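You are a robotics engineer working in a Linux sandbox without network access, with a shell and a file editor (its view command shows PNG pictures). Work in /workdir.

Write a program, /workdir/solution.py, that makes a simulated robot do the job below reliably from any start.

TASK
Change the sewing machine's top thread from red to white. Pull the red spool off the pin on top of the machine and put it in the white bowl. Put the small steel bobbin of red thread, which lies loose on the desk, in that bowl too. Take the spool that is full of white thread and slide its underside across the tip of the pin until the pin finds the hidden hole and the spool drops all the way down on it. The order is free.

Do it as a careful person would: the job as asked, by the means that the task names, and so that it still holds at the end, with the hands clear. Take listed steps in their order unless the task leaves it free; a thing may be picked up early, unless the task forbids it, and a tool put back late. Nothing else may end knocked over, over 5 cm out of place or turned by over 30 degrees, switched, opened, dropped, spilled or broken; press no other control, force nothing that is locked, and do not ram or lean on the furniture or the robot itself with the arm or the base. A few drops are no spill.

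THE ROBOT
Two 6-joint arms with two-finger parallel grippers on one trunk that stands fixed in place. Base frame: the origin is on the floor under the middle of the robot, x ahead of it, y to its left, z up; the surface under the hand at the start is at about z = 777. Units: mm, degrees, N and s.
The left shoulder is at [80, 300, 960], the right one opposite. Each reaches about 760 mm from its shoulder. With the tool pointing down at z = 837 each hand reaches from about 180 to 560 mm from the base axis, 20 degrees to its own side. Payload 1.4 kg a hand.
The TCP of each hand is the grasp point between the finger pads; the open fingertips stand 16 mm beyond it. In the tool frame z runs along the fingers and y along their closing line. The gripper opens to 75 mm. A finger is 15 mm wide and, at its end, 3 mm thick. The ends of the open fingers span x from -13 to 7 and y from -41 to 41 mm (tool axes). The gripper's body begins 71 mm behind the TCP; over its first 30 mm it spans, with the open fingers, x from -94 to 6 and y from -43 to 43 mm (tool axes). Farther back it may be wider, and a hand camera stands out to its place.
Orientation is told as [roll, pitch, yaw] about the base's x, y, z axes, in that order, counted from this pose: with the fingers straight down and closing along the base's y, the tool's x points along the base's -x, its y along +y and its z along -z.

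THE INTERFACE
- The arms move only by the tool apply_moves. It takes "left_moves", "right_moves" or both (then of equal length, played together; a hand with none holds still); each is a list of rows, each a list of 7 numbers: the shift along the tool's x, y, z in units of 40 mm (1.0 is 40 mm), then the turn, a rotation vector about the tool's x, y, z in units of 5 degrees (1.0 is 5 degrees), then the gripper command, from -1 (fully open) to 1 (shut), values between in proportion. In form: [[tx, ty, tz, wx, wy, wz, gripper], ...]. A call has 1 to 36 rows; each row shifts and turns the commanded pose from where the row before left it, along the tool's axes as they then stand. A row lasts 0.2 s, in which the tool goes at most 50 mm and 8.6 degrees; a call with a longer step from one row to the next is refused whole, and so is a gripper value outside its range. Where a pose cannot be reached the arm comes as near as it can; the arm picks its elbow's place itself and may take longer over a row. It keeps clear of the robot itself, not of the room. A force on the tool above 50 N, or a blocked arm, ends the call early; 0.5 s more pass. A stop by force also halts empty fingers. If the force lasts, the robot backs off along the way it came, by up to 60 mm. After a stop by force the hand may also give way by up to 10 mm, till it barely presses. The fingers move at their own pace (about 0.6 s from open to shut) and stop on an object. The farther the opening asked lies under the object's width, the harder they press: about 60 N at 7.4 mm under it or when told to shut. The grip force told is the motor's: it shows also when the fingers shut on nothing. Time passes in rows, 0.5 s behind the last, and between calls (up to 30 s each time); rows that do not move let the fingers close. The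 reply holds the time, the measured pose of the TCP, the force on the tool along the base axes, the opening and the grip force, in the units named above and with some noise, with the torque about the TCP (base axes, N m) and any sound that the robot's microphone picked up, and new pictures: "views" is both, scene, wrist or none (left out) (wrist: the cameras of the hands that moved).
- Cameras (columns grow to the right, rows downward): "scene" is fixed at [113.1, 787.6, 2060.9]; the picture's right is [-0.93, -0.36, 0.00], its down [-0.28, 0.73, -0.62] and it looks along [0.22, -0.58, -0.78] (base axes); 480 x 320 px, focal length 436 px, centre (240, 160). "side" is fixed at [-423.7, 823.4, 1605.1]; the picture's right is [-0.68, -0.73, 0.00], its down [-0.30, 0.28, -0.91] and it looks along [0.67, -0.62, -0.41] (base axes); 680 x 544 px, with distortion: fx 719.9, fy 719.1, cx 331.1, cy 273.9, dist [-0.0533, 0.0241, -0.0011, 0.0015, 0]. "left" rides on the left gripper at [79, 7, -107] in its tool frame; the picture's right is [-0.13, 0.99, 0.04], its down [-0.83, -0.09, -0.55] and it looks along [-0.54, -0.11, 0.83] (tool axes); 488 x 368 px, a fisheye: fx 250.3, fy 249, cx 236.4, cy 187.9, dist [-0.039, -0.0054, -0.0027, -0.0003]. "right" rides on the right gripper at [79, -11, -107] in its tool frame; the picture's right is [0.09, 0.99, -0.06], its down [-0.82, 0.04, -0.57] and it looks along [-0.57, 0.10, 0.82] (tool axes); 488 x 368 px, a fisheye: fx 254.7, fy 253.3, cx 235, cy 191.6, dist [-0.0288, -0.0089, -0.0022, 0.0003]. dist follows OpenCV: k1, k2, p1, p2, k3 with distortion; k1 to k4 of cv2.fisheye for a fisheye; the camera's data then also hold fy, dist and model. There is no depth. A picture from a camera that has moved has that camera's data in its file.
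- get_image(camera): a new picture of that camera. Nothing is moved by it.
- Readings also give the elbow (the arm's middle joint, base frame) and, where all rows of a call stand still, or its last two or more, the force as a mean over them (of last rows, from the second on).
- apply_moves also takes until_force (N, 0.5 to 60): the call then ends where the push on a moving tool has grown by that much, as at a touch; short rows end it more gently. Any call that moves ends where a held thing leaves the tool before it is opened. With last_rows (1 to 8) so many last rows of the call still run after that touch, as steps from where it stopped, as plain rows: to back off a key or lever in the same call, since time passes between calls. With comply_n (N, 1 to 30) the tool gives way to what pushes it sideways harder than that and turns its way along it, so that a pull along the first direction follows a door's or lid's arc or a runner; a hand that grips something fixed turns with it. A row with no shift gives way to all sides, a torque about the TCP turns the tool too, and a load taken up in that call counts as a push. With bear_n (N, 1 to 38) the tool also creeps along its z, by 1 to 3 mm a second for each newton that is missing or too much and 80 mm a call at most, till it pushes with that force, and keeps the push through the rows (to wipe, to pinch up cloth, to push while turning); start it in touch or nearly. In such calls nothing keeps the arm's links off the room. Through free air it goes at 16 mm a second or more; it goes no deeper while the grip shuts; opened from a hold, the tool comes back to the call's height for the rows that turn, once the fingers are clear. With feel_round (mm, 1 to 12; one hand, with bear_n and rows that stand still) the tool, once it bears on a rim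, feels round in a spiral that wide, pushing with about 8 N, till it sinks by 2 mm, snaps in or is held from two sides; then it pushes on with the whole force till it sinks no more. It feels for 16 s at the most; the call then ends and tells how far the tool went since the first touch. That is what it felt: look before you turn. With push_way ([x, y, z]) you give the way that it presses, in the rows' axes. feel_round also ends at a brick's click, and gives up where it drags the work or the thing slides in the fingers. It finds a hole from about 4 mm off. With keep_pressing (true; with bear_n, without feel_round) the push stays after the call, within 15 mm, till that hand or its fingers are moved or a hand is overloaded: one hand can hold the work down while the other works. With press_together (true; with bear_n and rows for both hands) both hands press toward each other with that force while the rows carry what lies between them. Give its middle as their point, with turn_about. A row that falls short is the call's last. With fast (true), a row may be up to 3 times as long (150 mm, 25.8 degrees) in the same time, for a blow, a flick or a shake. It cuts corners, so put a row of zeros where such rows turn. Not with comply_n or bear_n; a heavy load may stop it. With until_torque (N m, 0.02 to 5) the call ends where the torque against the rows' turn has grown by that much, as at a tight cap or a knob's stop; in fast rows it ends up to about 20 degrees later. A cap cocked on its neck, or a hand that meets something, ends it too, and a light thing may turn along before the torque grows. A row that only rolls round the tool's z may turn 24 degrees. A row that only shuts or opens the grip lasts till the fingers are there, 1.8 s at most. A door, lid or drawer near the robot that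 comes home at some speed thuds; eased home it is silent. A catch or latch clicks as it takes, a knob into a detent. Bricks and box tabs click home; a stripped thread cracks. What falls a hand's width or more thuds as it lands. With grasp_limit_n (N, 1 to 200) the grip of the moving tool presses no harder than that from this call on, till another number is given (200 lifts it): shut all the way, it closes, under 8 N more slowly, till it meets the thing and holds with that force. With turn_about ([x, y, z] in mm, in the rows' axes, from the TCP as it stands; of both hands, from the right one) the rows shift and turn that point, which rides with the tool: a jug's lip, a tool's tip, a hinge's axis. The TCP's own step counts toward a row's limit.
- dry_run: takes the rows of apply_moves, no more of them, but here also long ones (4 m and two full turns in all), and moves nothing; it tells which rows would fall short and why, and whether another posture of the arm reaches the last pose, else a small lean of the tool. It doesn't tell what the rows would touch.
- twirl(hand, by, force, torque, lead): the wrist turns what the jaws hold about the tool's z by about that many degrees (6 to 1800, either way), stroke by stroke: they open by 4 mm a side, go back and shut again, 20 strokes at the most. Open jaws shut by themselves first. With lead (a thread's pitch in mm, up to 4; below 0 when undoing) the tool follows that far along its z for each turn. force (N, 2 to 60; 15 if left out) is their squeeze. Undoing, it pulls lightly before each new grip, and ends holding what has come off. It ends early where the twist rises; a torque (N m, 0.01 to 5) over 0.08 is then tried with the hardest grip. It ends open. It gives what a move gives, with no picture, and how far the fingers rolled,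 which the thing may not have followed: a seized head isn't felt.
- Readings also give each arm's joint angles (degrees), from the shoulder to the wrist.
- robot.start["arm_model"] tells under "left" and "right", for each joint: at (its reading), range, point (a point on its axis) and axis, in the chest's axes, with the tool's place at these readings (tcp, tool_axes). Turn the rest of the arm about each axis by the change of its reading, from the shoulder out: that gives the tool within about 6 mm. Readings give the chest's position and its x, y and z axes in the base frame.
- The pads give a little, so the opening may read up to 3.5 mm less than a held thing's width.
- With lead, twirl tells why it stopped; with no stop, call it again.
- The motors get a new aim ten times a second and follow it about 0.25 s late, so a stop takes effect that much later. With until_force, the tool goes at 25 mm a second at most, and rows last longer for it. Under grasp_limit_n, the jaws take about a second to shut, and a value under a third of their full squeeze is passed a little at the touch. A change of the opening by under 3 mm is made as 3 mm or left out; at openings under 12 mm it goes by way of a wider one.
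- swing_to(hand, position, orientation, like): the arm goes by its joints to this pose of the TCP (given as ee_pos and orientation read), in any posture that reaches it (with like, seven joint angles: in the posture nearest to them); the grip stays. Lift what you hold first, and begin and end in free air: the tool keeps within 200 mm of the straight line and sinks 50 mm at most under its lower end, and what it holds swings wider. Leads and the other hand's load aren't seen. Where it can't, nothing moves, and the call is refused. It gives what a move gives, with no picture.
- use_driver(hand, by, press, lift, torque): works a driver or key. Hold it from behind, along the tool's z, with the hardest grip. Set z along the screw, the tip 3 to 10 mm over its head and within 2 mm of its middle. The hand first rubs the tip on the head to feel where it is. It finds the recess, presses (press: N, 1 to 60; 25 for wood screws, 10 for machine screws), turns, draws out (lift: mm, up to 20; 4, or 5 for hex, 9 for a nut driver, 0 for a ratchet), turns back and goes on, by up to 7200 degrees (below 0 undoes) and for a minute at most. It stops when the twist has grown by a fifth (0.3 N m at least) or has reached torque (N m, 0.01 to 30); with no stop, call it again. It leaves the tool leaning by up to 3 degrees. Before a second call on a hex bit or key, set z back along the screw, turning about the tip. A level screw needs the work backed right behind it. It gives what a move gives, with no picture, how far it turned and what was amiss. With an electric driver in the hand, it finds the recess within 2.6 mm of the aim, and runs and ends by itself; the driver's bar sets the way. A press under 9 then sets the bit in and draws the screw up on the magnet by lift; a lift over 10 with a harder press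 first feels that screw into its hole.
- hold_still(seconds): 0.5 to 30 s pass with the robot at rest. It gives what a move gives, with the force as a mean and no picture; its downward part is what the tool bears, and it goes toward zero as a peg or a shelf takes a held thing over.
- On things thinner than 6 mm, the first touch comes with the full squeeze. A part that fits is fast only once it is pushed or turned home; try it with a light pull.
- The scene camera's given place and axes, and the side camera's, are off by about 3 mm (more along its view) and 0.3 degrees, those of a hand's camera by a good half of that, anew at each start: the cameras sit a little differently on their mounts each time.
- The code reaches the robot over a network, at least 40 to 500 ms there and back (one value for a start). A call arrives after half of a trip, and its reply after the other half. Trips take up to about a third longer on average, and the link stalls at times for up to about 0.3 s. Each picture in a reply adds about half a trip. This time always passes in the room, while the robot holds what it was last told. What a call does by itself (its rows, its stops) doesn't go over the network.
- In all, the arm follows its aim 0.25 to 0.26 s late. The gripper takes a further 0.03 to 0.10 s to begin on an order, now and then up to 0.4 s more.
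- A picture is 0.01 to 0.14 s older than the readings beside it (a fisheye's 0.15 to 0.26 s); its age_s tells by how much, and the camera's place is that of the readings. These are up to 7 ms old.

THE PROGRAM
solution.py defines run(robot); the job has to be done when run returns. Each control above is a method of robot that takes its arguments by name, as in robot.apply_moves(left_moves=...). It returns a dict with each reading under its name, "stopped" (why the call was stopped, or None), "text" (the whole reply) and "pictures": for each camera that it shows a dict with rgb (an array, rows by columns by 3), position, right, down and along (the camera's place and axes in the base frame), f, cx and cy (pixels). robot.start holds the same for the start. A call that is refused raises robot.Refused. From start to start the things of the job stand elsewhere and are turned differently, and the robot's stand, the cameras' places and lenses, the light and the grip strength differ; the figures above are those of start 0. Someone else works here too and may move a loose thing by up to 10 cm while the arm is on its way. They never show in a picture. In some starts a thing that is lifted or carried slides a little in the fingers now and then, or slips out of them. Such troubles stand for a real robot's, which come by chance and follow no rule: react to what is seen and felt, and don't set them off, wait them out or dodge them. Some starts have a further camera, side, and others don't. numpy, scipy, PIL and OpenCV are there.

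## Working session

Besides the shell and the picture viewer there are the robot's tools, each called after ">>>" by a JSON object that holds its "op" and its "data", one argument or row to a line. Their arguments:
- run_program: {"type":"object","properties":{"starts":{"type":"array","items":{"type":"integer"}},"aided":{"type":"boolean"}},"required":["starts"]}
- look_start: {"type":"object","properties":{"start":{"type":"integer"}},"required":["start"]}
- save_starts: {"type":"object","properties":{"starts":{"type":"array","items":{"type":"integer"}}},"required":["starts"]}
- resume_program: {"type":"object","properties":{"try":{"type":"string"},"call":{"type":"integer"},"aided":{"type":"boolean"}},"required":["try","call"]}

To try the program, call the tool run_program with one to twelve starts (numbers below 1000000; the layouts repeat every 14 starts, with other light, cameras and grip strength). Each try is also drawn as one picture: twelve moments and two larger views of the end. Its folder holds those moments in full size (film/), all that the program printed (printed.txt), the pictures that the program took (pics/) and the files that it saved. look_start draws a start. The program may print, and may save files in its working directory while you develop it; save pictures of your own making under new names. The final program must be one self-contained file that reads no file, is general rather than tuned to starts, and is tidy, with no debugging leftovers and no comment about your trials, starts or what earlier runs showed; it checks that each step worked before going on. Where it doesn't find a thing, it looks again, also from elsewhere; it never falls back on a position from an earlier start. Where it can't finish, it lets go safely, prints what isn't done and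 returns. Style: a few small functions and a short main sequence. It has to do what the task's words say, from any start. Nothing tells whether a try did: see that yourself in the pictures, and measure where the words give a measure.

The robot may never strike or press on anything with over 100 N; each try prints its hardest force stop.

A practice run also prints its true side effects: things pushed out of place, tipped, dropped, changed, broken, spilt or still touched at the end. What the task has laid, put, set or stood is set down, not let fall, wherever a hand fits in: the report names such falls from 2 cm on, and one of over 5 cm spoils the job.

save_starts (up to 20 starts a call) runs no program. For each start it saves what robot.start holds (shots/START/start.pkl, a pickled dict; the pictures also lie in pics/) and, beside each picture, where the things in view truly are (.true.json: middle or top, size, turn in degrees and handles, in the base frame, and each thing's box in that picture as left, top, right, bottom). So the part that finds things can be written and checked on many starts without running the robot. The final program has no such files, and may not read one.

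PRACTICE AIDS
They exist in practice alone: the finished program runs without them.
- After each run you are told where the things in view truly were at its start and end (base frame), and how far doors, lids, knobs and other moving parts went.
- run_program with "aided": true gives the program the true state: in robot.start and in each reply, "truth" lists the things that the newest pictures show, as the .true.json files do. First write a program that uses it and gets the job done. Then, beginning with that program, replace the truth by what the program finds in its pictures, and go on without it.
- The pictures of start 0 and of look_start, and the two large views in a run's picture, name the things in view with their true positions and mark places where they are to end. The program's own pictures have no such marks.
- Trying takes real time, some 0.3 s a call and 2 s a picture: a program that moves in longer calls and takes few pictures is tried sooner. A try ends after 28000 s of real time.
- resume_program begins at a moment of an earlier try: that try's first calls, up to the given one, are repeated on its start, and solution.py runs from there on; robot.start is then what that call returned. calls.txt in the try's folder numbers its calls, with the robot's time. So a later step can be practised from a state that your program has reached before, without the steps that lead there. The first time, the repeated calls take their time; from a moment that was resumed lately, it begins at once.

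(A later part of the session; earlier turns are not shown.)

```bash
cd /workdir; ls -R runs/002_start0 | head -50; cut -c1-400 runs/002_start0/printed.txt | head -150; head runs/002_start0/calls.txt
```

```text
runs/002_start0:
calls.txt
film
film.png
pics
printed.txt
solution.py

runs/002_start0/film:
00_0s.png
01_5s.png
02_11s.png
03_22s.png
04_28s.png
05_34s.png
06_39s.png
07_45s.png
08_51s.png
09_64s.png
10_66s.png
11_66s.png

runs/002_start0/pics:
000_left.json
000_left.png
000_right.json
000_right.png
000_scene.json
000_scene.png
000_side.json
000_side.png
076_right.json
076_right.png
077_right.json
077_right.png
077_scene.json
077_scene.png
/workdir/runs/002_start0 True
dict_keys(['stopped', 'text', 'clock', 'left_ee_pos', 'left_orientation', 'left_ft_force', 'left_wrist_torque', 'left_finger_gap', 'left_finger_force', 'left_joint angles', 'left_elbow', 'right_ee_pos', 'right_orientation', 'right_ft_force', 'right_wrist_torque', 'right_finger_gap', 'right_finger_force', 'right_joint angles', 'right_elbow', 'chest position', 'chest axes', 'truth', 'pictures', 'arm
zero 0.9 [393.8, -299.6, 884.5] [-0.3, 0.7, 0.6] [0.6, 0.6, -0.2] 75.1 None
zero 1.9 [393.8, -299.6, 884.5] [-0.3, 0.7, 0.6] [-0.2, 0.2, 0.0] 75.1 None
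zero 2.9 [393.8, -299.6, 884.5] [-0.3, 0.7, 0.6] [0.6, 0.7, 0.0] 75.1 None
clock: 2.9
left_ee_pos: [398.7, 303.0, 884.9]
left_orientation: [0.3, -0.4, 0.1]
left_ft_force: [-0.3, 0.2, 0.1]
left_mean force: [-0.08, 0.43, -0.51]
left_wrist_torque: [0.01, -0.01, 0.0]
left_finger_gap: 75.1
left_finger_force: 0.0
left_joint angles: [-0.3, 26.7, 0.0, 93.2, 59.7, 90.3, -0.2]
left_elbow: [199.0, 301.1, 1195.8]
right_ee_pos: [393.8, -299.6, 884.5]
right_orientation: [-0.3, 0.7, 0.6]
right_ft_force: [0.6, 0.7, 0.0]
right_mean force: [0.01, 0.5, 0.01]
right_wrist_torque: [0.0, -0.01, 0.01]
right_finger_gap: 75.1
right_finger_force: 0.1
right_joint angles: [0.3, 26.7, 0.0, 93.5, 60.4, 90.3, -0.3]
right_elbow: [198.9, -298.9, 1196.0]
right joints allow a turn about the tool's z of: [120.0, -120.0]
chest position: [-0.1, -0.0, 960.1]
chest axes: [[1.0, 0.0, 0.0], [0.0, 1.0, 0.0], [0.0, 0.0, 1.0]]
up80 4.0 [393.1, -298.5, 960.9] [-0.3, 1.6, 0.7] [3.2, -0.3, -0.5] 75.1 None
zero 5.0 [393.2, -298.7, 960.8] [-0.3, 1.6, 0.7] [0.6, -0.5, -1.6] 75.1 None
zero 6.0 [393.2, -298.7, 960.8] [-0.3, 1.6, 0.7] [0.7, -0.1, -1.2] 75.1 None
up1 6.9 [392.9, -298.9, 960.9] [-0.3, 1.6, 0.7] [-1.4, -1.4, -2.0] 75.1 None
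up1 7.9 [394.0, -298.9, 963.2] [-0.3, 1.3, 0.7] [-0.3, -0.9, -1.7] 75.1 None
up1 8.9 [393.6, -299.2, 963.6] [-0.3, 1.4, 0.6] [-1.2, -0.2, -2.4] 75.1 None
up1 9.9 [393.4, -299.2, 963.4] [-0.3, 1.5, 0.6] [-0.9, 0.3, -1.5] 75.1 None
up1 10.8 [393.4, -299.0, 964.3] [-0.3, 1.5, 0.6] [-0.3, -0.4, -1.2] 75.1 None
up1 11.8 [393.1, -299.0, 964.7] [-0.3, 1.6, 0.7] [-0.2, 0.0, -1.6] 75.1 None
up1 12.8 [393.7, -299.3, 966.3] [-0.3, 1.5, 0.6] [-2.2, -0.9, -2.5] 75.1 None
up1 13.8 [393.6, -300.0, 967.2] [-0.3, 1.5, 0.6] [-1.3, 0.4, -1.1] 75.1 None
dn2 14.8 [393.8, -300.1, 967.2] [-0.3, 1.4, 0.5] [5.1, 0.1, 0.3] 75.1 None
dn2 15.7 [395.3, -299.3, 966.6] [-0.3, 1.0, 0.6] [2.2, -0.5, 1.5] 75.1 None
dn2 16.7 [395.5, -299.4, 966.0] [-0.3, 1.0, 0.6] [4.3, 1.4, 1.3] 75.1 None
dn2 17.8 [395.1, -299.6, 963.6] [-0.3, 1.1, 0.6] [4.4, 0.6, 1.3] 75.1 None
dn2 18.8 [395.3, -299.4, 961.5] [-0.3, 1.0, 0.6] [3.8, -0.6, 0.9] 75.1 None
dn2 19.8 [395.3, -299.3, 959.5] [-0.3, 1.0, 0.6] [2.8, -0.6, 0.3] 75.1 None
dn2 20.8 [395.7, -299.5, 958.6] [-0.3, 1.0, 0.6] [3.7, -0.3, 0.4] 75.1 None
dn2 21.7 [394.9, -299.0, 955.3] [-0.3, 1.1, 0.7] [2.3, -0.9, 0.6] 75.1 None
dn2 22.7 [394.8, -300.0, 953.7] [-0.3, 1.1, 0.5] [7.6, 0.2, 2.1] 75.1 None
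dn2 23.7 [394.8, -299.4, 951.4] [-0.3, 1.1, 0.6] [3.4, 0.7, 1.1] 75.1 None
dn2 24.7 [395.1, -299.5, 949.5] [-0.3, 1.0, 0.6] [3.6, -0.9, 1.3] 75.1 None
dn2 25.6 [394.4, -299.6, 947.1] [-0.3, 1.1, 0.6] [3.9, -0.2, 1.4] 75.1 None
y1 26.6 [395.0, -299.0, 946.9] [-0.3, 1.1, 0.7] [3.2, -0.4, 1.1] 75.1 None
y1 27.6 [394.8, -298.8, 946.5] [-0.3, 1.1, 0.7] [4.4, 0.1, 1.4] 75.1 None
y1 28.6 [394.4, -297.7, 946.4] [-0.3, 1.1, 0.7] [2.5, -0.1, 0.3] 75.1 None
y1 29.6 [394.5, -296.8, 946.6] [-0.3, 1.1, 0.7] [1.5, -0.6, 0.3] 75.1 None
y1 30.6 [394.4, -295.7, 946.6] [-0.3, 1.1, 0.7] [2.1, 0.4, 0.0] 75.1 None
y1 31.6 [394.5, -295.0, 946.5] [-0.3, 1.1, 0.7] [3.1, -1.2, -0.5] 75.1 None
y1 32.6 [394.2, -293.5, 946.4] [-0.3, 1.1, 0.7] [1.6, -1.1, 0.8] 75.1 None
y1 33.5 [394.4, -292.6, 946.6] [-0.3, 1.1, 0.7] [1.8, -1.1, 0.3] 75.1 None
y-1 34.5 [394.4, -292.9, 946.5] [-0.3, 1.1, 0.7] [0.2, -0.1, -1.1] 75.1 None
y-1 35.5 [394.9, -293.9, 946.5] [-0.3, 1.1, 0.6] [-1.7, -0.6, -1.2] 75.1 None
y-1 36.5 [394.9, -294.1, 946.6] [-0.3, 1.0, 0.5] [6.5, -0.8, 1.0] 75.1 None
y-1 37.5 [394.9, -294.3, 946.5] [-0.3, 1.1, 0.5] [1.6, -0.1, -0.8] 75.1 None
y-1 38.5 [395.0, -295.0, 946.6] [-0.3, 1.1, 0.4] [2.9, 0.3, 0.1] 75.1 None
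y-1 39.5 [394.7, -296.1, 946.5] [-0.3, 1.1, 0.4] [2.3, 1.9, 0.3] 75.1 None
y-1 40.4 [394.6, -296.8, 946.6] [-0.3, 1.1, 0.4] [1.5, 0.4, -0.3] 75.1 None
y-1 41.4 [394.7, -297.8, 946.6] [-0.3, 1.1, 0.4] [3.4, 1.4, -0.7] 75.1 None
y-1 42.3 [394.7, -298.2, 946.3] [-0.3, 1.1, 0.4] [3.3, 0.1, 0.7] 75.1 None
y-1 43.3 [394.6, -299.3, 946.6] [-0.3, 1.1, 0.4] [3.0, -0.6, -0.1] 75.1 None
x1 44.3 [393.7, -299.5, 946.0] [-0.3, 1.2, 0.4] [5.3, 0.9, 0.5] 75.1 None
x1 45.2 [392.4, -299.3, 945.5] [-0.3, 1.3, 0.4] [4.7, 1.4, 1.3] 75.1 None
x1 46.2 [392.4, -300.4, 945.7] [-0.3, 1.2, 0.4] [5.2, -0.1, 0.8] 75.1 None
x1 47.1 [391.1, -300.5, 946.3] [-0.3, 1.2, 0.4] [5.3, 1.1, 1.4] 75.1 None
x1 48.1 [390.1, -300.4, 946.7] [-0.3, 1.2, 0.4] [4.1, 0.1, 0.4] 75.1 None
x1 49.1 [390.1, -300.4, 946.7] [-0.3, 1.2, 0.4] [4.3, -0.4, 0.6] 75.1 None
x1 50.0 [388.3, -300.3, 946.3] [-0.3, 1.2, 0.4] [5.0, -0.2, 1.2] 75.1 None
x1 51.0 [386.7, -300.1, 946.4] [-0.3, 1.2, 0.4] [5.5, 0.8, 0.5] 75.1 None
x-1 52.0 [386.7, -300.3, 946.4] [-0.3, 1.2, 0.4] [1.9, 0.0, -0.5] 75.1 None
x-1 53.0 [386.8, -300.2, 946.3] [-0.3, 1.2, 0.4] [1.0, 0.0, -0.8] 75.1 None
x-1 54.0 [387.5, -300.4, 947.0] [-0.3, 1.1, 0.4] [-2.2, 1.8, -1.1] 75.1 None
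x-1 55.0 [388.0, -300.4, 947.4] [-0.3, 1.0, 0.4] [-2.6, -0.3, -1.2] 75.1 None
x-1 56.0 [389.6, -300.5, 948.6] [-0.3, 0.6, 0.4] [-4.1, 1.0, -1.3] 75.1 None
x-1 56.9 [389.7, -300.9, 948.5] [-0.4, 0.6, 0.4] [-3.6, 0.8, 0.8] 75.1 None
x-1 57.9 [390.7, -300.8, 948.9] [-0.4, 0.5, 0.4] [-4.5, 0.3, -1.3] 75.1 None
x-1 58.8 [393.6, -301.3, 948.9] [-0.4, 0.4, 0.4] [-5.2, 1.1, -1.5] 75.1 None
x-1 59.9 [395.5, -300.9, 949.8] [-0.4, 0.3, 0.4] [-0.4, 0.1, 0.6] 75.1 None
x-1 60.9 [396.2, -301.2, 949.8] [-0.4, 0.4, 0.4] [-5.3, 1.8, -2.8] 75.1 None
hold 63.6 [396.2, -301.1, 949.9] [-0.4, 0.4, 0.4] [-4.8, -0.5, -1.8] 75.1 None
clock: 63.6
left_ee_pos: [398.7, 303.0, 884.9]
left_orientation: [0.3, -0.4, 0.1]
left_ft_force: [-0.5, -0.7, 0.2]
left_mean force: [-0.13, 0.05, 0.1]
left_wrist_torque: [-0.06, 0.01, -0.03]
left_finger_gap: 75.1
left_finger_force: 0.0
left_joint angles: [-0.3, 26.7, 0.0, 93.2, 59.7, 90.3, -0.2]
left_elbow: [199.0, 301.1, 1195.8]
right_ee_pos: [396.2, -301.1, 949.9]
right_orientation: [-0.4, 0.4, 0.4]
right_ft_force: [-4.8, -0.5, -1.8]
right_mean force: [-4.83, 0.27, -1.57]
right_wrist_torque: [0.0, -0.02, -0.05]
right_finger_gap: 75.1
right_finger_force: 0.0
right_joint angles: [0.0, 24.5, 0.0, 81.6, 74.2, 90.4, -0.4]
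right_elbow: [190.0, -299.9, 1200.1]
chest position: [-0.1, -0.0, 960.1]
chest axes: [[1.0, 0.0, 0.0], [0.0, 1.0, 0.0], [0.0, 0.0, 1.0]]
{'stopped': None, 'text': 'right hand would fall short: row 1 (row 1: joint 4 at its end (1 is at the shoulder); short by 321.0 mm and 0.0 degrees; no clear posture reaches the last pose from here)', 'right hand would fall short': 'row 1 (row 1: joint 4 at its end (1 is at the shoulder); short by 321.0 mm and 0.0 degrees; no clear posture reaches the last pose from here)', 'truth': [{'name': 'red 
dict_keys(['stopped', 'text', 'taken', 'truth', 'pictures'])
taken
[{'name': 'red thread spool', 'centre': [607.0, 18.0, 1099.0], 'size': [28.0, 28.0, 52.0], 'yaw': -2.0, 'tilt': 0, 'foot_top_z': [1073.0, 1125.0]}, {'name': 'button bowl', 'centre': [505.0, -251.0, 799.0], 'size': [125.0, 122.0, 43.0], 'yaw': -78.0, 'tilt': 0, 'foot_top_z': [777.0, 820.0]}, {'name': 'red bobbin', 'centre': [454.0, -43.0, 783.0], 'size': [21.0, 21.0, 12.0], 'yaw': 15.0, 'tilt': 0, 
shut 65.9 [396.8, -301.6, 949.5] [-0.4, 0.4, 0.4] [-0.5, -0.2, 0.6] 0.0 None
clock: 65.9
left_ee_pos: [398.7, 303.0, 884.9]
left_orientation: [0.3, -0.4, 0.1]
left_ft_force: [0.1, -0.3, -0.3]
left_mean force: [-0.19, 0.07, -0.01]
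left_wrist_torque: [0.01, -0.03, 0.01]
left_finger_gap: 75.1
left_finger_force: 0.2
left_joint angles: [-0.3, 26.7, 0.0, 93.2, 59.7, 90.3, -0.2]
left_elbow: [199.0, 301.1, 1195.8]
right_ee_pos: [396.8, -301.6, 949.5]
right_orientation: [-0.4, 0.4, 0.4]
right_ft_force: [-0.5, -0.2, 0.6]
right_mean force: [-1.47, 0.29, -0.22]
right_wrist_torque: [0.04, 0.05, -0.03]
right_finger_gap: 0.0
right_finger_force: 46.7
right_joint angles: [0.0, 24.7, 0.0, 81.3, 74.3, 90.4, -0.4]
right_elbow: [190.0, -299.9, 1200.1]
right joints allow a turn about the tool's z of: [120.0, -120.0]
chest position: [-0.1, -0.0, 960.1]
chest axes: [[1.0, 0.0, 0.0], [0.0, 1.0, 0.0], [0.0, 0.0, 1.0]]
dict_keys(['scene', 'right'])
1 0.9 s apply_moves
2 1.9 s apply_moves
3 2.9 s apply_moves
4 4.0 s apply_moves
5 5.0 s apply_moves
6 6.0 s apply_moves
7 6.9 s apply_moves
8 7.9 s apply_moves
9 8.9 s apply_moves
10 9.9 s apply_moves
```

```bash
cd /workdir; cat > dev/cam.py <<'E'
import numpy as np, cv2
from scipy.spatial.transform import Rotation as Rot
DOWN=np.diag([-1.,1,-1])
def K(c): return np.array([[c['f'],0,c['cx']],[0,c.get('fy',c['f']),c['cy']],[0,0,1.]])
def axes(c): return np.array([c['right'],c['down'],c['along']],float).T
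def proj_local(c,P):
    P=np.asarray(P,float).reshape(-1,1,3)
    if c.get('model')=='fisheye':
        return cv2.fisheye.projectPoints(P,np.zeros(3),np.zeros(3),K(c),np.array(c['dist'],float))[0].reshape(-1,2)
    return cv2.projectPoints(P,np.zeros(3),np.zeros(3),K(c),np.array(c.get('dist',[0]*5),float))[0].reshape(-1,2)
def proj(c,P): return proj_local(c,(np.asarray(P,float)-c['position'])@axes(c))
E
cat > dev/pnp0.py <<'E'
import json,pickle,sys
sys.path.insert(0,'/workdir/dev')
from cam import *
from scipy.optimize import least_squares
np.set_printoptions(precision=1,suppress=True,linewidth=200)
good=['red bobbin','white thread spool','speed slider','sewing machine power switch','stitch length dial','stitch pattern dial','start button','reverse button','button bowl','red thread spool']
for s in range(20):
    d=pickle.load(open(f'shots/{s}/start.pkl','rb'))
    for h in ['left','right']:
        c=d['pictures'][h]
        T=[t for t in json.load(open(f'shots/{s}/pics/000_{h}.true.json'))['things'] if 'box' in t and t['name'] in good and t['box'][0]>0 and t['box'][1]>0 and t['box'][2]<488 and t['box'][3]<368]
        if len(T)<4: continue
        P=np.array([t['centre'] for t in T]); U=np.array([[(t['box'][0]+t['box'][2])/2,(t['box'][1]+t['box'][3])/2] for t in T])
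        tcp=np.array(d[h+'_ee_pos'])
        def res(x):
            R=Rot.from_rotvec(x[:3],degrees=True).as_matrix()
            Q=(P-tcp-x[3:])@R+tcp
            return np.r_[(proj(c,Q)-U).ravel(),x[3:]/30]
        r=least_squares(res,np.zeros(6))
        print(s,h,len(T),'rot',r.x[:3],'tcp',r.x[3:],'rms',np.sqrt(np.mean(r.fun**2)).round(2),'before',np.sqrt(np.mean(res(np.zeros(6))**2)).round(2))
E
python3 dev/pnp0.py
```

```text
0 right 4 rot [-0.2 -5.4 -3.5] tcp [ -2.   22.4 -11.4] rms 1.21 before 6.76
1 left 4 rot [-2.5  2.4  1. ] tcp [ 6.8 -0.5 -3.6] rms 0.15 before 3.23
1 right 4 rot [-0.9 -0.6  0.1] tcp [-3.2  0.3 -2.2] rms 0.05 before 2.23
3 right 4 rot [ 3.8 -0.6  2.7] tcp [-0.3 -6.7 -9.9] rms 0.15 before 3.66
5 right 5 rot [-1.3 -1.2 -1.6] tcp [-3.6 -3.7  1.2] rms 0.41 before 3.75
6 right 4 rot [-1.2 -1.1 -1.5] tcp [-0.9 -2.4 -3.3] rms 0.07 before 3.98
7 left 6 rot [2.9 2.9 6. ] tcp [ 1.6 -2.3  9.1] rms 0.45 before 10.48
7 right 7 rot [0.6 0.8 2.1] tcp [-6.1 -8.  -1.1] rms 0.5 before 6.6
8 left 5 rot [-1.3  4.4  3.1] tcp [-5.7 -1.9  6.8] rms 0.49 before 5.82
9 right 5 rot [-1.3 -0.1  0.4] tcp [-3.3 -6.6  7.7] rms 0.36 before 1.41
10 left 6 rot [-1.2 -0.   1.7] tcp [-3.3  0.8  0. ] rms 0.71 before 3.23
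10 right 4 rot [6.2 1.  0.2] tcp [  2.   -6.  -13.2] rms 0.31 before 7.27
11 right 4 rot [ 3.2 -2.7 -2.1] tcp [ -2.8  -9.2 -11.6] rms 0.23 before 4.33
12 left 4 rot [ 3.4 -6.5  1.7] tcp [ -0.   -4.5 -28.6] rms 1.57 before 4.11
13 left 6 rot [ 2.2 -5.3 -0.5] tcp [-8.7  0.1 12.4] rms 0.23 before 4.47
14 right 4 rot [ 0.8 -2.9 -2.5] tcp [-4.3 -1.1  3.4] rms 0.26 before 6.68
15 right 6 rot [-2.  -1.1 -0.3] tcp [-4.8 -3.5  4.4] rms 0.34 before 3.45
16 left 4 rot [ 0.2 -2.3 -1.4] tcp [-0.4  4.8 -9.4] rms 0.49 before 3.21
17 right 6 rot [ 1.4 -0.2  2.6] tcp [-0.9 -2.4 -2.9] rms 0.52 before 4.39
19 left 5 rot [ 0.4 -1.3  2.6] tcp [-6.6 -2.5 14.3] rms 0.48 before 6.06
19 right 4 rot [ 2.  -2.4 -1.4] tcp [ -5.   -7.2 -12.1] rms 0.22 before 2.85
```

```bash
cd /workdir; cat > dev/kin.py <<'E'
import numpy as np, pickle
from scipy.spatial.transform import Rotation as Rot
np.set_printoptions(precision=1,suppress=True,linewidth=200)
DOWN=np.diag([-1.,1,-1]); UP=np.array([0,0,1.])
LOW=np.array([-148,-88,14,-88,-88,-118.]); HIGH=np.array([148,118,175,88,88,118.])
def rot(seq,*a): return Rot.from_euler(seq,a if len(a)>1 else a[0],degrees=True).as_matrix()
def base(h): return np.array([60,300. if h=='left' else -300,960])
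def frame(az,pitch,roll=0): return rot('ZYZ',az,180-pitch,roll)
def fk(h,q):
    Z=rot('z',q[0]); d=lambda a: Z@np.array([np.sin(np.radians(a)),0,np.cos(np.radians(a))])
    s=base(h)+20*d(90); e=s+264*d(q[1]); w=e+252.3*d(q[1]+q[2]-13.75); W=w+73.9*d(q[1]+q[2]+q[3])
    R=Z@rot('YXZ',q[1]+q[2]+q[3],q[4],q[5])
    return W+R@[44,0,166.8],R
def ik(h,p,R):
    W=p-R@[44,0,166.8]-base(h); az=np.degrees(np.arctan2(W[1],W[0]))
    f,a,b=Rot.from_matrix(rot('z',-az)@R).as_euler('YXZ',degrees=True); f%=360
    r=np.hypot(*W[:2])-20-73.9*np.sin(np.radians(f)); z=W[2]-73.9*np.cos(np.radians(f)); d=np.hypot(r,z)
    if d>516 or d<30: return None
    q2=np.degrees(np.arctan2(r,z)-np.arccos((264**2+d*d-252.3**2)/(2*264*d)))
    q3=np.degrees(np.arccos((d*d-264**2-252.3**2)/(2*264*252.3)))+13.75
    q=np.array([az,q2,q3,f-q2-q3,a,b])
    return q if (q>LOW).all() and (q<HIGH).all() else None
class Arm:
    def __init__(s,robot,h):
        s.robot=robot; s.h=h; s.r=robot.start; s.grip=-1; s.n=0
    @property
    def p(s): return np.array(s.r[s.h+'_ee_pos'])
    @property
    def R(s): return rot('xyz',*s.r[s.h+'_orientation'])@DOWN
    def play(s,rows,**k):
        for i in range(0,len(rows),36):
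            s.r=s.robot.apply_moves(**{s.h+'_moves':[[float(v) for v in r]+[s.grip] for r in rows[i:i+36]]},**k)
            if s.r['stopped']: print('STOP',s.r['stopped']); break
    def follow(s,poses,**k):
        rows=[np.r_[R0.T@(p1-p0)/40,Rot.from_matrix(R0.T@R1).as_rotvec(degrees=True)/5] for (p0,R0),(p1,R1) in zip(poses,poses[1:])]
        s.play(rows,**k)
    def line(s,p,R=None,step=25,**k):
        p0,R0=s.p,s.R; R=R0 if R is None else R
        w=Rot.from_matrix(R0.T@R).as_rotvec(); n=int(max(np.linalg.norm(p-p0)/step,np.degrees(np.linalg.norm(w))/6))+1
        s.follow([(p0+(p-p0)*t,R0@Rot.from_rotvec(w*t).as_matrix()) for t in np.linspace(0,1,n+1)],**k)
    def joint(s,p,R):
        q0=ik(s.h,s.p,s.R); q1=ik(s.h,p,R); n=int(np.abs(q1-q0).max()/3)+1
        s.follow([fk(s.h,q0+(q1-q0)*t) for t in np.linspace(0,1,n+1)])
    def settle(s,p,R,n=3):
        for i in range(n):
            if np.linalg.norm(s.p-p)<1: break
            s.line(p,R)
    def jaw(s,gap,**k):
        s.grip=float(1-2*gap/75); s.play([np.zeros(6)]*2,**k)
    def shot(s,tag=''):
        r=s.robot.get_image(camera=s.h); c=r['pictures'][s.h]; s.n+=1
        pickle.dump(dict(c=c,p=s.p,R=s.R,truth=r.get('truth'),tag=tag,r={k:v for k,v in s.r.items() if k!='pictures'}),open(f'shot_{s.h}_{s.n:02d}.pkl','wb'))
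        print('shot',s.n,tag,s.p,s.r[s.h+'_joint angles'],s.r[s.h+'_ft_force'],s.r[s.h+'_finger_gap'],s.r[s.h+'_finger_force'])
        return c
def thing(r,n): 
    t=[t for t in r['truth'] if t['name']==n]
    return np.array(t[0].get('centre',t[0].get('top'))) if t else None
def azim(h,p): d=p-base(h); return np.degrees(np.arctan2(d[1],d[0]))
E
cat > solution.py <<'E'
import sys; sys.path.insert(0,'/workdir/dev')
from kin import *
def run(robot):
    a=Arm(robot,'right'); red=thing(robot.start,'red thread spool'); az=azim('right',red)
    print(ik('right',a.p,a.R),a.r['right_joint angles'])
    a.line(a.p+[-40,0,60])
    R=frame(az,75); g=red+[0,0,10]
    a.joint(rot('z',-az)@(g-R[:,2]*60+[0,0,40]-base('right'))+base('right'),frame(0,75)); a.shot()
    a.joint(g-R[:,2]*60+[0,0,40],R); a.shot()
    a.line(g-R[:,2]*60,R); a.shot()
    a.line(g+[0,0,60],R); a.shot()
    a.line(g+[0,0,30],R); a.shot()
    a.line(g,R,until_force=15); a.settle(g,R); a.shot(); robot.get_image(camera='side'); robot.get_image(camera='scene')
    a.jaw(0,grasp_limit_n=25); a.shot()
    for i in range(4):
        a.line(a.p+[0,0,20],step=10); a.shot()
    robot.get_image(camera='side'); robot.get_image(camera='scene')
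E
cat > dev/sheet.py <<'E'
import sys,glob,cv2,numpy as np
out=sys.argv[1]; cols=int(sys.argv[2]); fs=sys.argv[3:]
ims=[]
for f in fs:
    im=cv2.imread(f); im=cv2.resize(im,(488,368)) if im.shape[:2]!=(368,488) else im
    cv2.putText(im,f.split('/')[1].split('_')[-1]+' '+f.split('/')[-1][:-4],(5,20),0,0.6,(0,255,0),2); ims.append(im)
while len(ims)%cols: ims.append(np.zeros_like(ims[0]))
cv2.imwrite(out,np.vstack([np.hstack(ims[i:i+cols]) for i in range(0,len(ims),cols)]))
E
```

```text
(no output)
```

>>> {"op": "run_program", "data": {
  "starts": [0],
  "aided": true
}}

```text
start 0: the program ran to its end; ended at 30 s after 27 calls; force stops 0; side effects: spool red is still touched; picture: runs/003_start0/film.png
truly, at the start (base frame, mm): red thread spool middle [607.0, 18.0, 1099.0], turned -2.0 degrees; button bowl middle [505.0, -251.0, 799.0], turned -78.0 degrees; red bobbin middle [454.0, -43.0, 783.0], turned 15.0 degrees; white thread spool middle [459.0, 370.0, 803.0], turned 83.0 degrees; spool pin top [607.0, 18.0, 1073.0], turned -2.0 degrees; bobbin cover middle [534.0, 286.0, 853.0], slid to 0.0 (shut 0.0, open 33.0); soft tape measure middle [329.0, 401.0, 778.0], its own corners [[316.0, -379.0, 778.0], [358.0, 1180.0, 778.0], [341.0, 1180.0, 778.0], [299.0, -379.0, 778.0]], 100% lying open; start button middle [543.0, 288.0, 954.0], slid to -0.0 (shut 0.0, open 3.0); reverse button middle [543.0, 288.0, 995.0], slid to -0.0 (shut 0.0, open 3.0); needle bar middle [608.0, 282.0, 921.0], slid to 0.1 (shut 0.0, open 29.0); presser foot middle [622.0, 283.0, 887.0], slid to 8.3 (shut 0.0, open 8.0); presser foot lever middle [623.0, 205.0, 957.0], turned to 38.0 degrees (shut 0.0, open 38.0); blue test strip middle [477.0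, 533.0, 778.0], its own corners [[396.0, 480.0, 778.0], [562.0, 491.0, 778.0], [558.0, 584.0, 778.0], [392.0, 573.0, 778.0]], 100% lying open; sewing machine middle [600.0, 144.0, 951.0], turned -92.0 degrees; speed slider middle [502.0, 42.0, 824.0], slid to 0.0 (shut 0.0, open 42.0); sewing machine power switch middle [560.0, -59.0, 808.0], slid to 0.0 (shut 0.0, open 10.0)
truly, at the end (base frame, mm): red thread spool middle [605.0, 20.0, 1187.0], turned 8.0 degrees; button bowl middle [505.0, -251.0, 799.0], turned -78.0 degrees; red bobbin middle [454.0, -43.0, 783.0], turned 15.0 degrees; white thread spool middle [459.0, 370.0, 803.0], turned 83.0 degrees; spool pin top [607.0, 18.0, 1073.0], turned -2.0 degrees; bobbin cover middle [534.0, 286.0, 853.0], slid to 0.0 (shut 0.0, open 33.0); soft tape measure middle [329.0, 401.0, 778.0], its own corners [[316.0, -379.0, 778.0], [358.0, 1180.0, 778.0], [341.0, 1180.0, 778.0], [299.0, -379.0, 778.0]], 100% lying open; start button middle [543.0, 288.0, 954.0], slid to -0.0 (shut 0.0, open 3.0); reverse button middle [543.0, 288.0, 995.0], slid to -0.0 (shut 0.0, open 3.0); hand wheel middle [595.0, -73.0, 1014.0], turned to -0.0 degrees (shut 0.0, open 360.0); stitch pattern dial middle [517.0, 14.0, 998.0], turned to -35.0 degrees (shut -35.0, open 35.0); presser foot middle [622.0, 283.0, 887.0], slid to 8.3 (shut 0.0, open 8.0); presser foot lever middle [623.0, 205.0, 957.0], turned to 38.0 degrees (shut 0.0, open 38.0); blue test strip middle [477.0, 533.0, 778.0], its own corners [[396.0, 480.0, 778.0], [562.0, 491.0, 778.0], [558.0, 584.0, 778.0], [392.0, 573.0, 778.0]], 100% lying open; sewing machine middle [600.0, 144.0, 951.0], turned -92.0 degrees; speed slider middle [502.0, 42.0, 824.0], slid to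 0.0 (shut 0.0, open 42.0)
truly, parts that move: bobbin cover slides from 0 (shut) to 33 (open) mm: 0 at the start, 0 to 0 on the way, 0 at the end; start button slides from 0 (shut) to 3 (open) mm: -0 at the start, -0 to -0 on the way, -0 at the end; reverse button slides from 0 (shut) to 3 (open) mm: -0 at the start, -0 to -0 on the way, -0 at the end; needle bar slides from 0 (shut) to 29 (open) mm: 0.1 at the start, 0.1 to 0.1 on the way, 0.1 at the end; presser foot slides from 0 (shut) to 8 (open) mm: 8.3 at the start, 8.3 to 8.3 on the way, 8.3 at the end; presser foot lever turns from 0 (shut) to 38 (open) degrees: 38 at the start, 38 to 38 on the way, 38 at the end; speed slider slides from 0 (shut) to 42 (open) mm: 0 at the start, 0 to 0 on the way, 0 at the end; sewing machine power switch slides from 0 (shut) to 10 (open) mm: 0 at the start, 0 to 0 on the way, 0 at the end
[ 0.2 26.7 93.4 60.6  0.3 -0.3] [0.2, 26.7, 0.0, 93.5, 60.4, 90.3, -0.3]
shot 1  [ 626.2 -301.2 1161.9] [-0.1, 18.2, 0.0, 71.9, 15.9, 90.2, -0.2] [-8.1, -0.2, -5.4] 75.1 0.0
shot 2  [ 557.4  -10.1 1170.4] [30.2, 20.0, 0.0, 69.0, 15.4, 89.8, 0.0] [1.2, -0.6, 0.8] 75.1 0.1
shot 3  [ 561.3   -8.3 1118.1] [30.2, 19.7, 0.0, 80.4, 5.5, 89.9, -0.2] [7.0, 3.8, 3.2] 75.1 0.1
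shot 4  [ 605.1   15.  1179.6] [30.0, 37.2, 0.0, 40.8, 25.8, 90.0, -0.2] [-6.5, -4.0, -4.4] 75.1 0.0
shot 5  [ 609.1   18.  1124.6] [30.1, 34.8, 0.0, 55.9, 15.6, 90.0, -0.1] [-5.5, -2.7, -4.0] 75.1 0.0
shot 6  [ 607.3   18.8 1109.3] [30.2, 32.9, 0.0, 63.2, 9.3, 90.1, -0.1] [9.2, 5.0, 3.5] 75.1 0.0
shot 7  [ 608.8   15.3 1109.2] [30.0, 32.7, 0.0, 63.7, 9.0, 90.7, 0.0] [4.3, 2.3, 0.2] 25.7 23.5
shot 8  [ 608.1   13.6 1135.7] [29.9, 32.9, 0.0, 58.2, 13.0, 90.6, 0.0] [-4.4, -3.4, -5.0] 25.7 23.6
shot 9  [ 607.2   13.2 1157.3] [29.9, 34.0, 0.0, 51.7, 18.0, 90.6, 0.0] [-7.8, -4.8, -7.8] 25.7 23.3
shot 10  [ 604.8   12.9 1176. ] [29.9, 36.7, 0.0, 41.9, 25.7, 90.1, -0.1] [-10.2, -6.6, -7.5] 25.7 23.6
shot 11  [ 603.5   14.3 1199.6] [30.1, 43.4, 0.0, 24.2, 36.4, 90.2, -0.2] [-5.9, -3.0, -4.8] 25.7 23.5
```

```bash
cd /workdir; python3 dev/sheet.py dev/s.png 4 $(ls runs/003_start0/pics/*.png | grep -v 000_ | grep -v scene | tail -12)
```

```text
(no output)
```

View /workdir/dev/s.png

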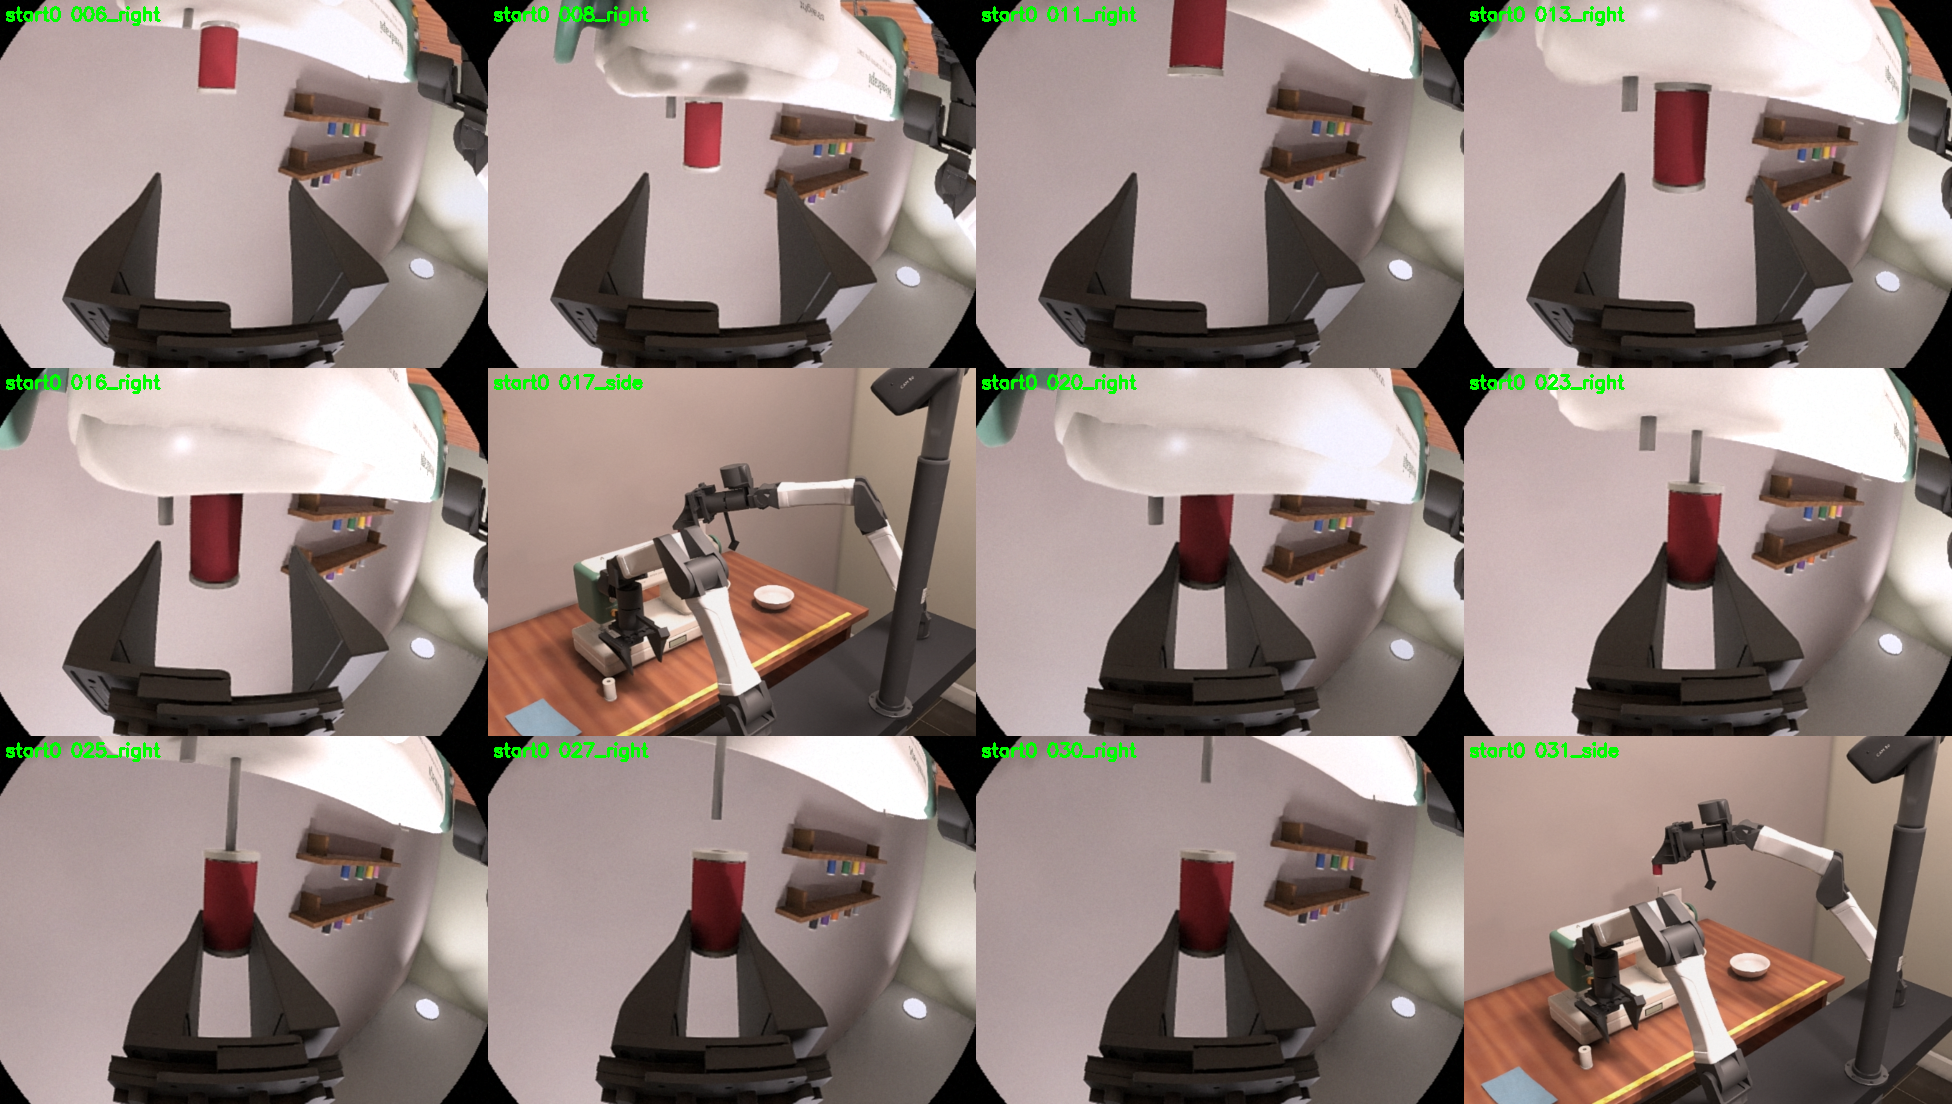

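```bash
cd /workdir; python3 -c "
import cv2,numpy as np
def cr(f,x,y,w=60): 
    return cv2.resize(cv2.imread(f)[y-w:y+w,x-w:x+w],(480,480),interpolation=cv2.INTER_CUBIC)
a=[cr('runs/003_start0/pics/027_right.png',228,115),cr('runs/003_start0/pics/013_right.png',216,138),cr('shots/10/pics/000_left.png',183,45,25),cr('shots/12/pics/000_left.png',281,218,25),cr('shots/6/pics/000_right.png',268,268,40),cr('shots/9/pics/000_left.png',240,232,40),cr('shots/8/pics/000_left.png',246,115,30),cr('runs/003_start0/pics/031_side.png',330,170,80)]
cv2.imwrite('dev/s.png',np.vstack([np.hstack(a[:4]),np.hstack(a[4:])]))"
```

```text
(no output)
```

View /workdir/dev/s.png

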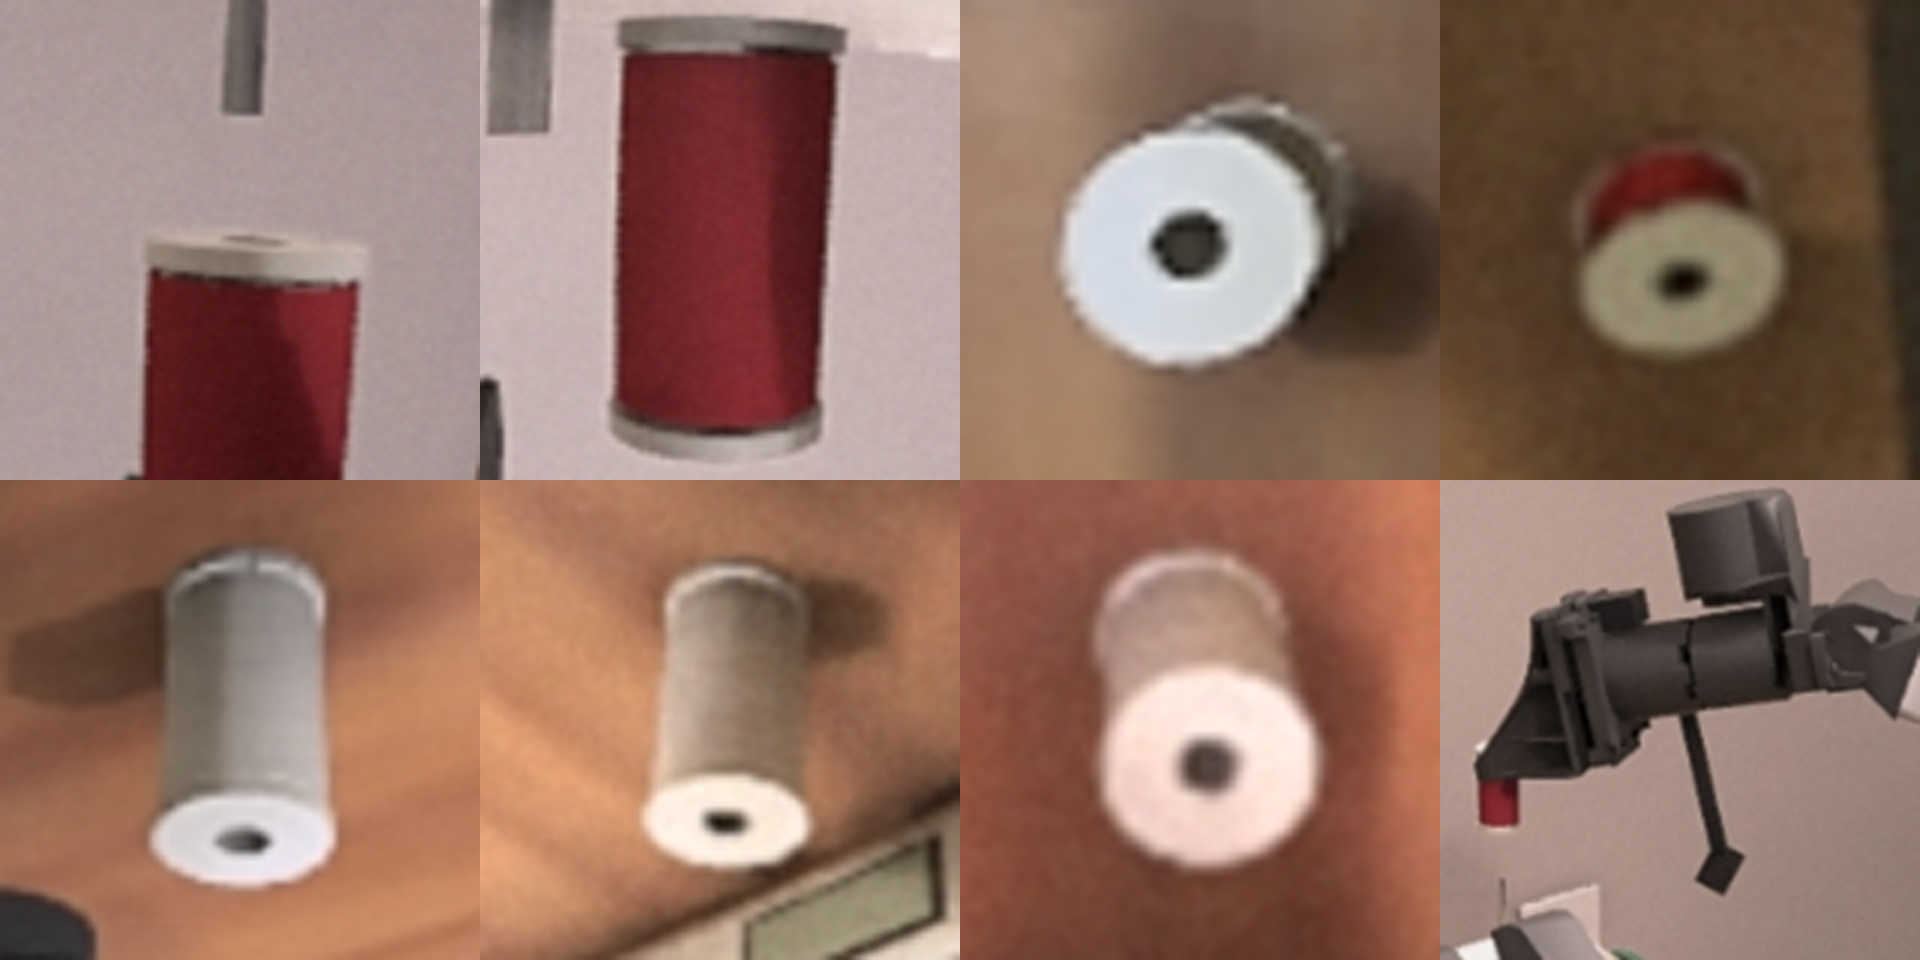

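```bash
cd /workdir; cat > solution.py <<'E'
import sys; sys.path.insert(0,'/workdir/dev')
from kin import *
def run(robot):
    a=Arm(robot,'right'); red=thing(robot.start,'red thread spool'); az=azim('right',red)
    a.line(a.p+[-40,0,60])
    R=frame(az,75); g=red+[0,0,8]
    a.joint(rot('z',-az)@(g-R[:,2]*60+[0,0,40]-base('right'))+base('right'),frame(0,75))
    a.joint(g-R[:,2]*60+[0,0,40],R)
    a.line(g+[0,0,30],R)
    a.line(g,R,until_force=15); a.settle(g,R)
    a.jaw(0); a.shot()
    a.line(a.p+[0,0,75],step=10); a.shot()
    q=ik('right',a.p,a.R); q[0]=-10; a.joint(*fk('right',q))
    rng=np.random.default_rng(0); log=[]
    def rec(tag):
        t=[t for t in a.r['truth'] if t['name']=='red thread spool']
        log.append((tag,a.p,a.R,a.r['right_joint angles'],t[0] if t else None,a.r['right_ft_force'],a.r['right_finger_gap']))
    n=0
    while n<22:
        q=rng.uniform([-35,-20,40,-50,-50,-80],[0,50,130,70,50,80]); p,R=fk('right',q)
        if p[2]<930 or p[2]>1250 or p[0]<300 or p[0]>750 or not 80<q[1:4].sum()<190: continue
        n+=1; a.joint(p,R); rec('far')
        if n%4==0:
            for d in [[0,30,0],[0,-30,0],[0,-30,0],[0,30,0],[0,0,-30],[0,0,30],[-30,0,0],[30,0,0]]:
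                a.line(a.p+d); rec('near')
    a.shot()
    pickle.dump(log,open('log.pkl','wb'))
E
```

```text
(no output)
```

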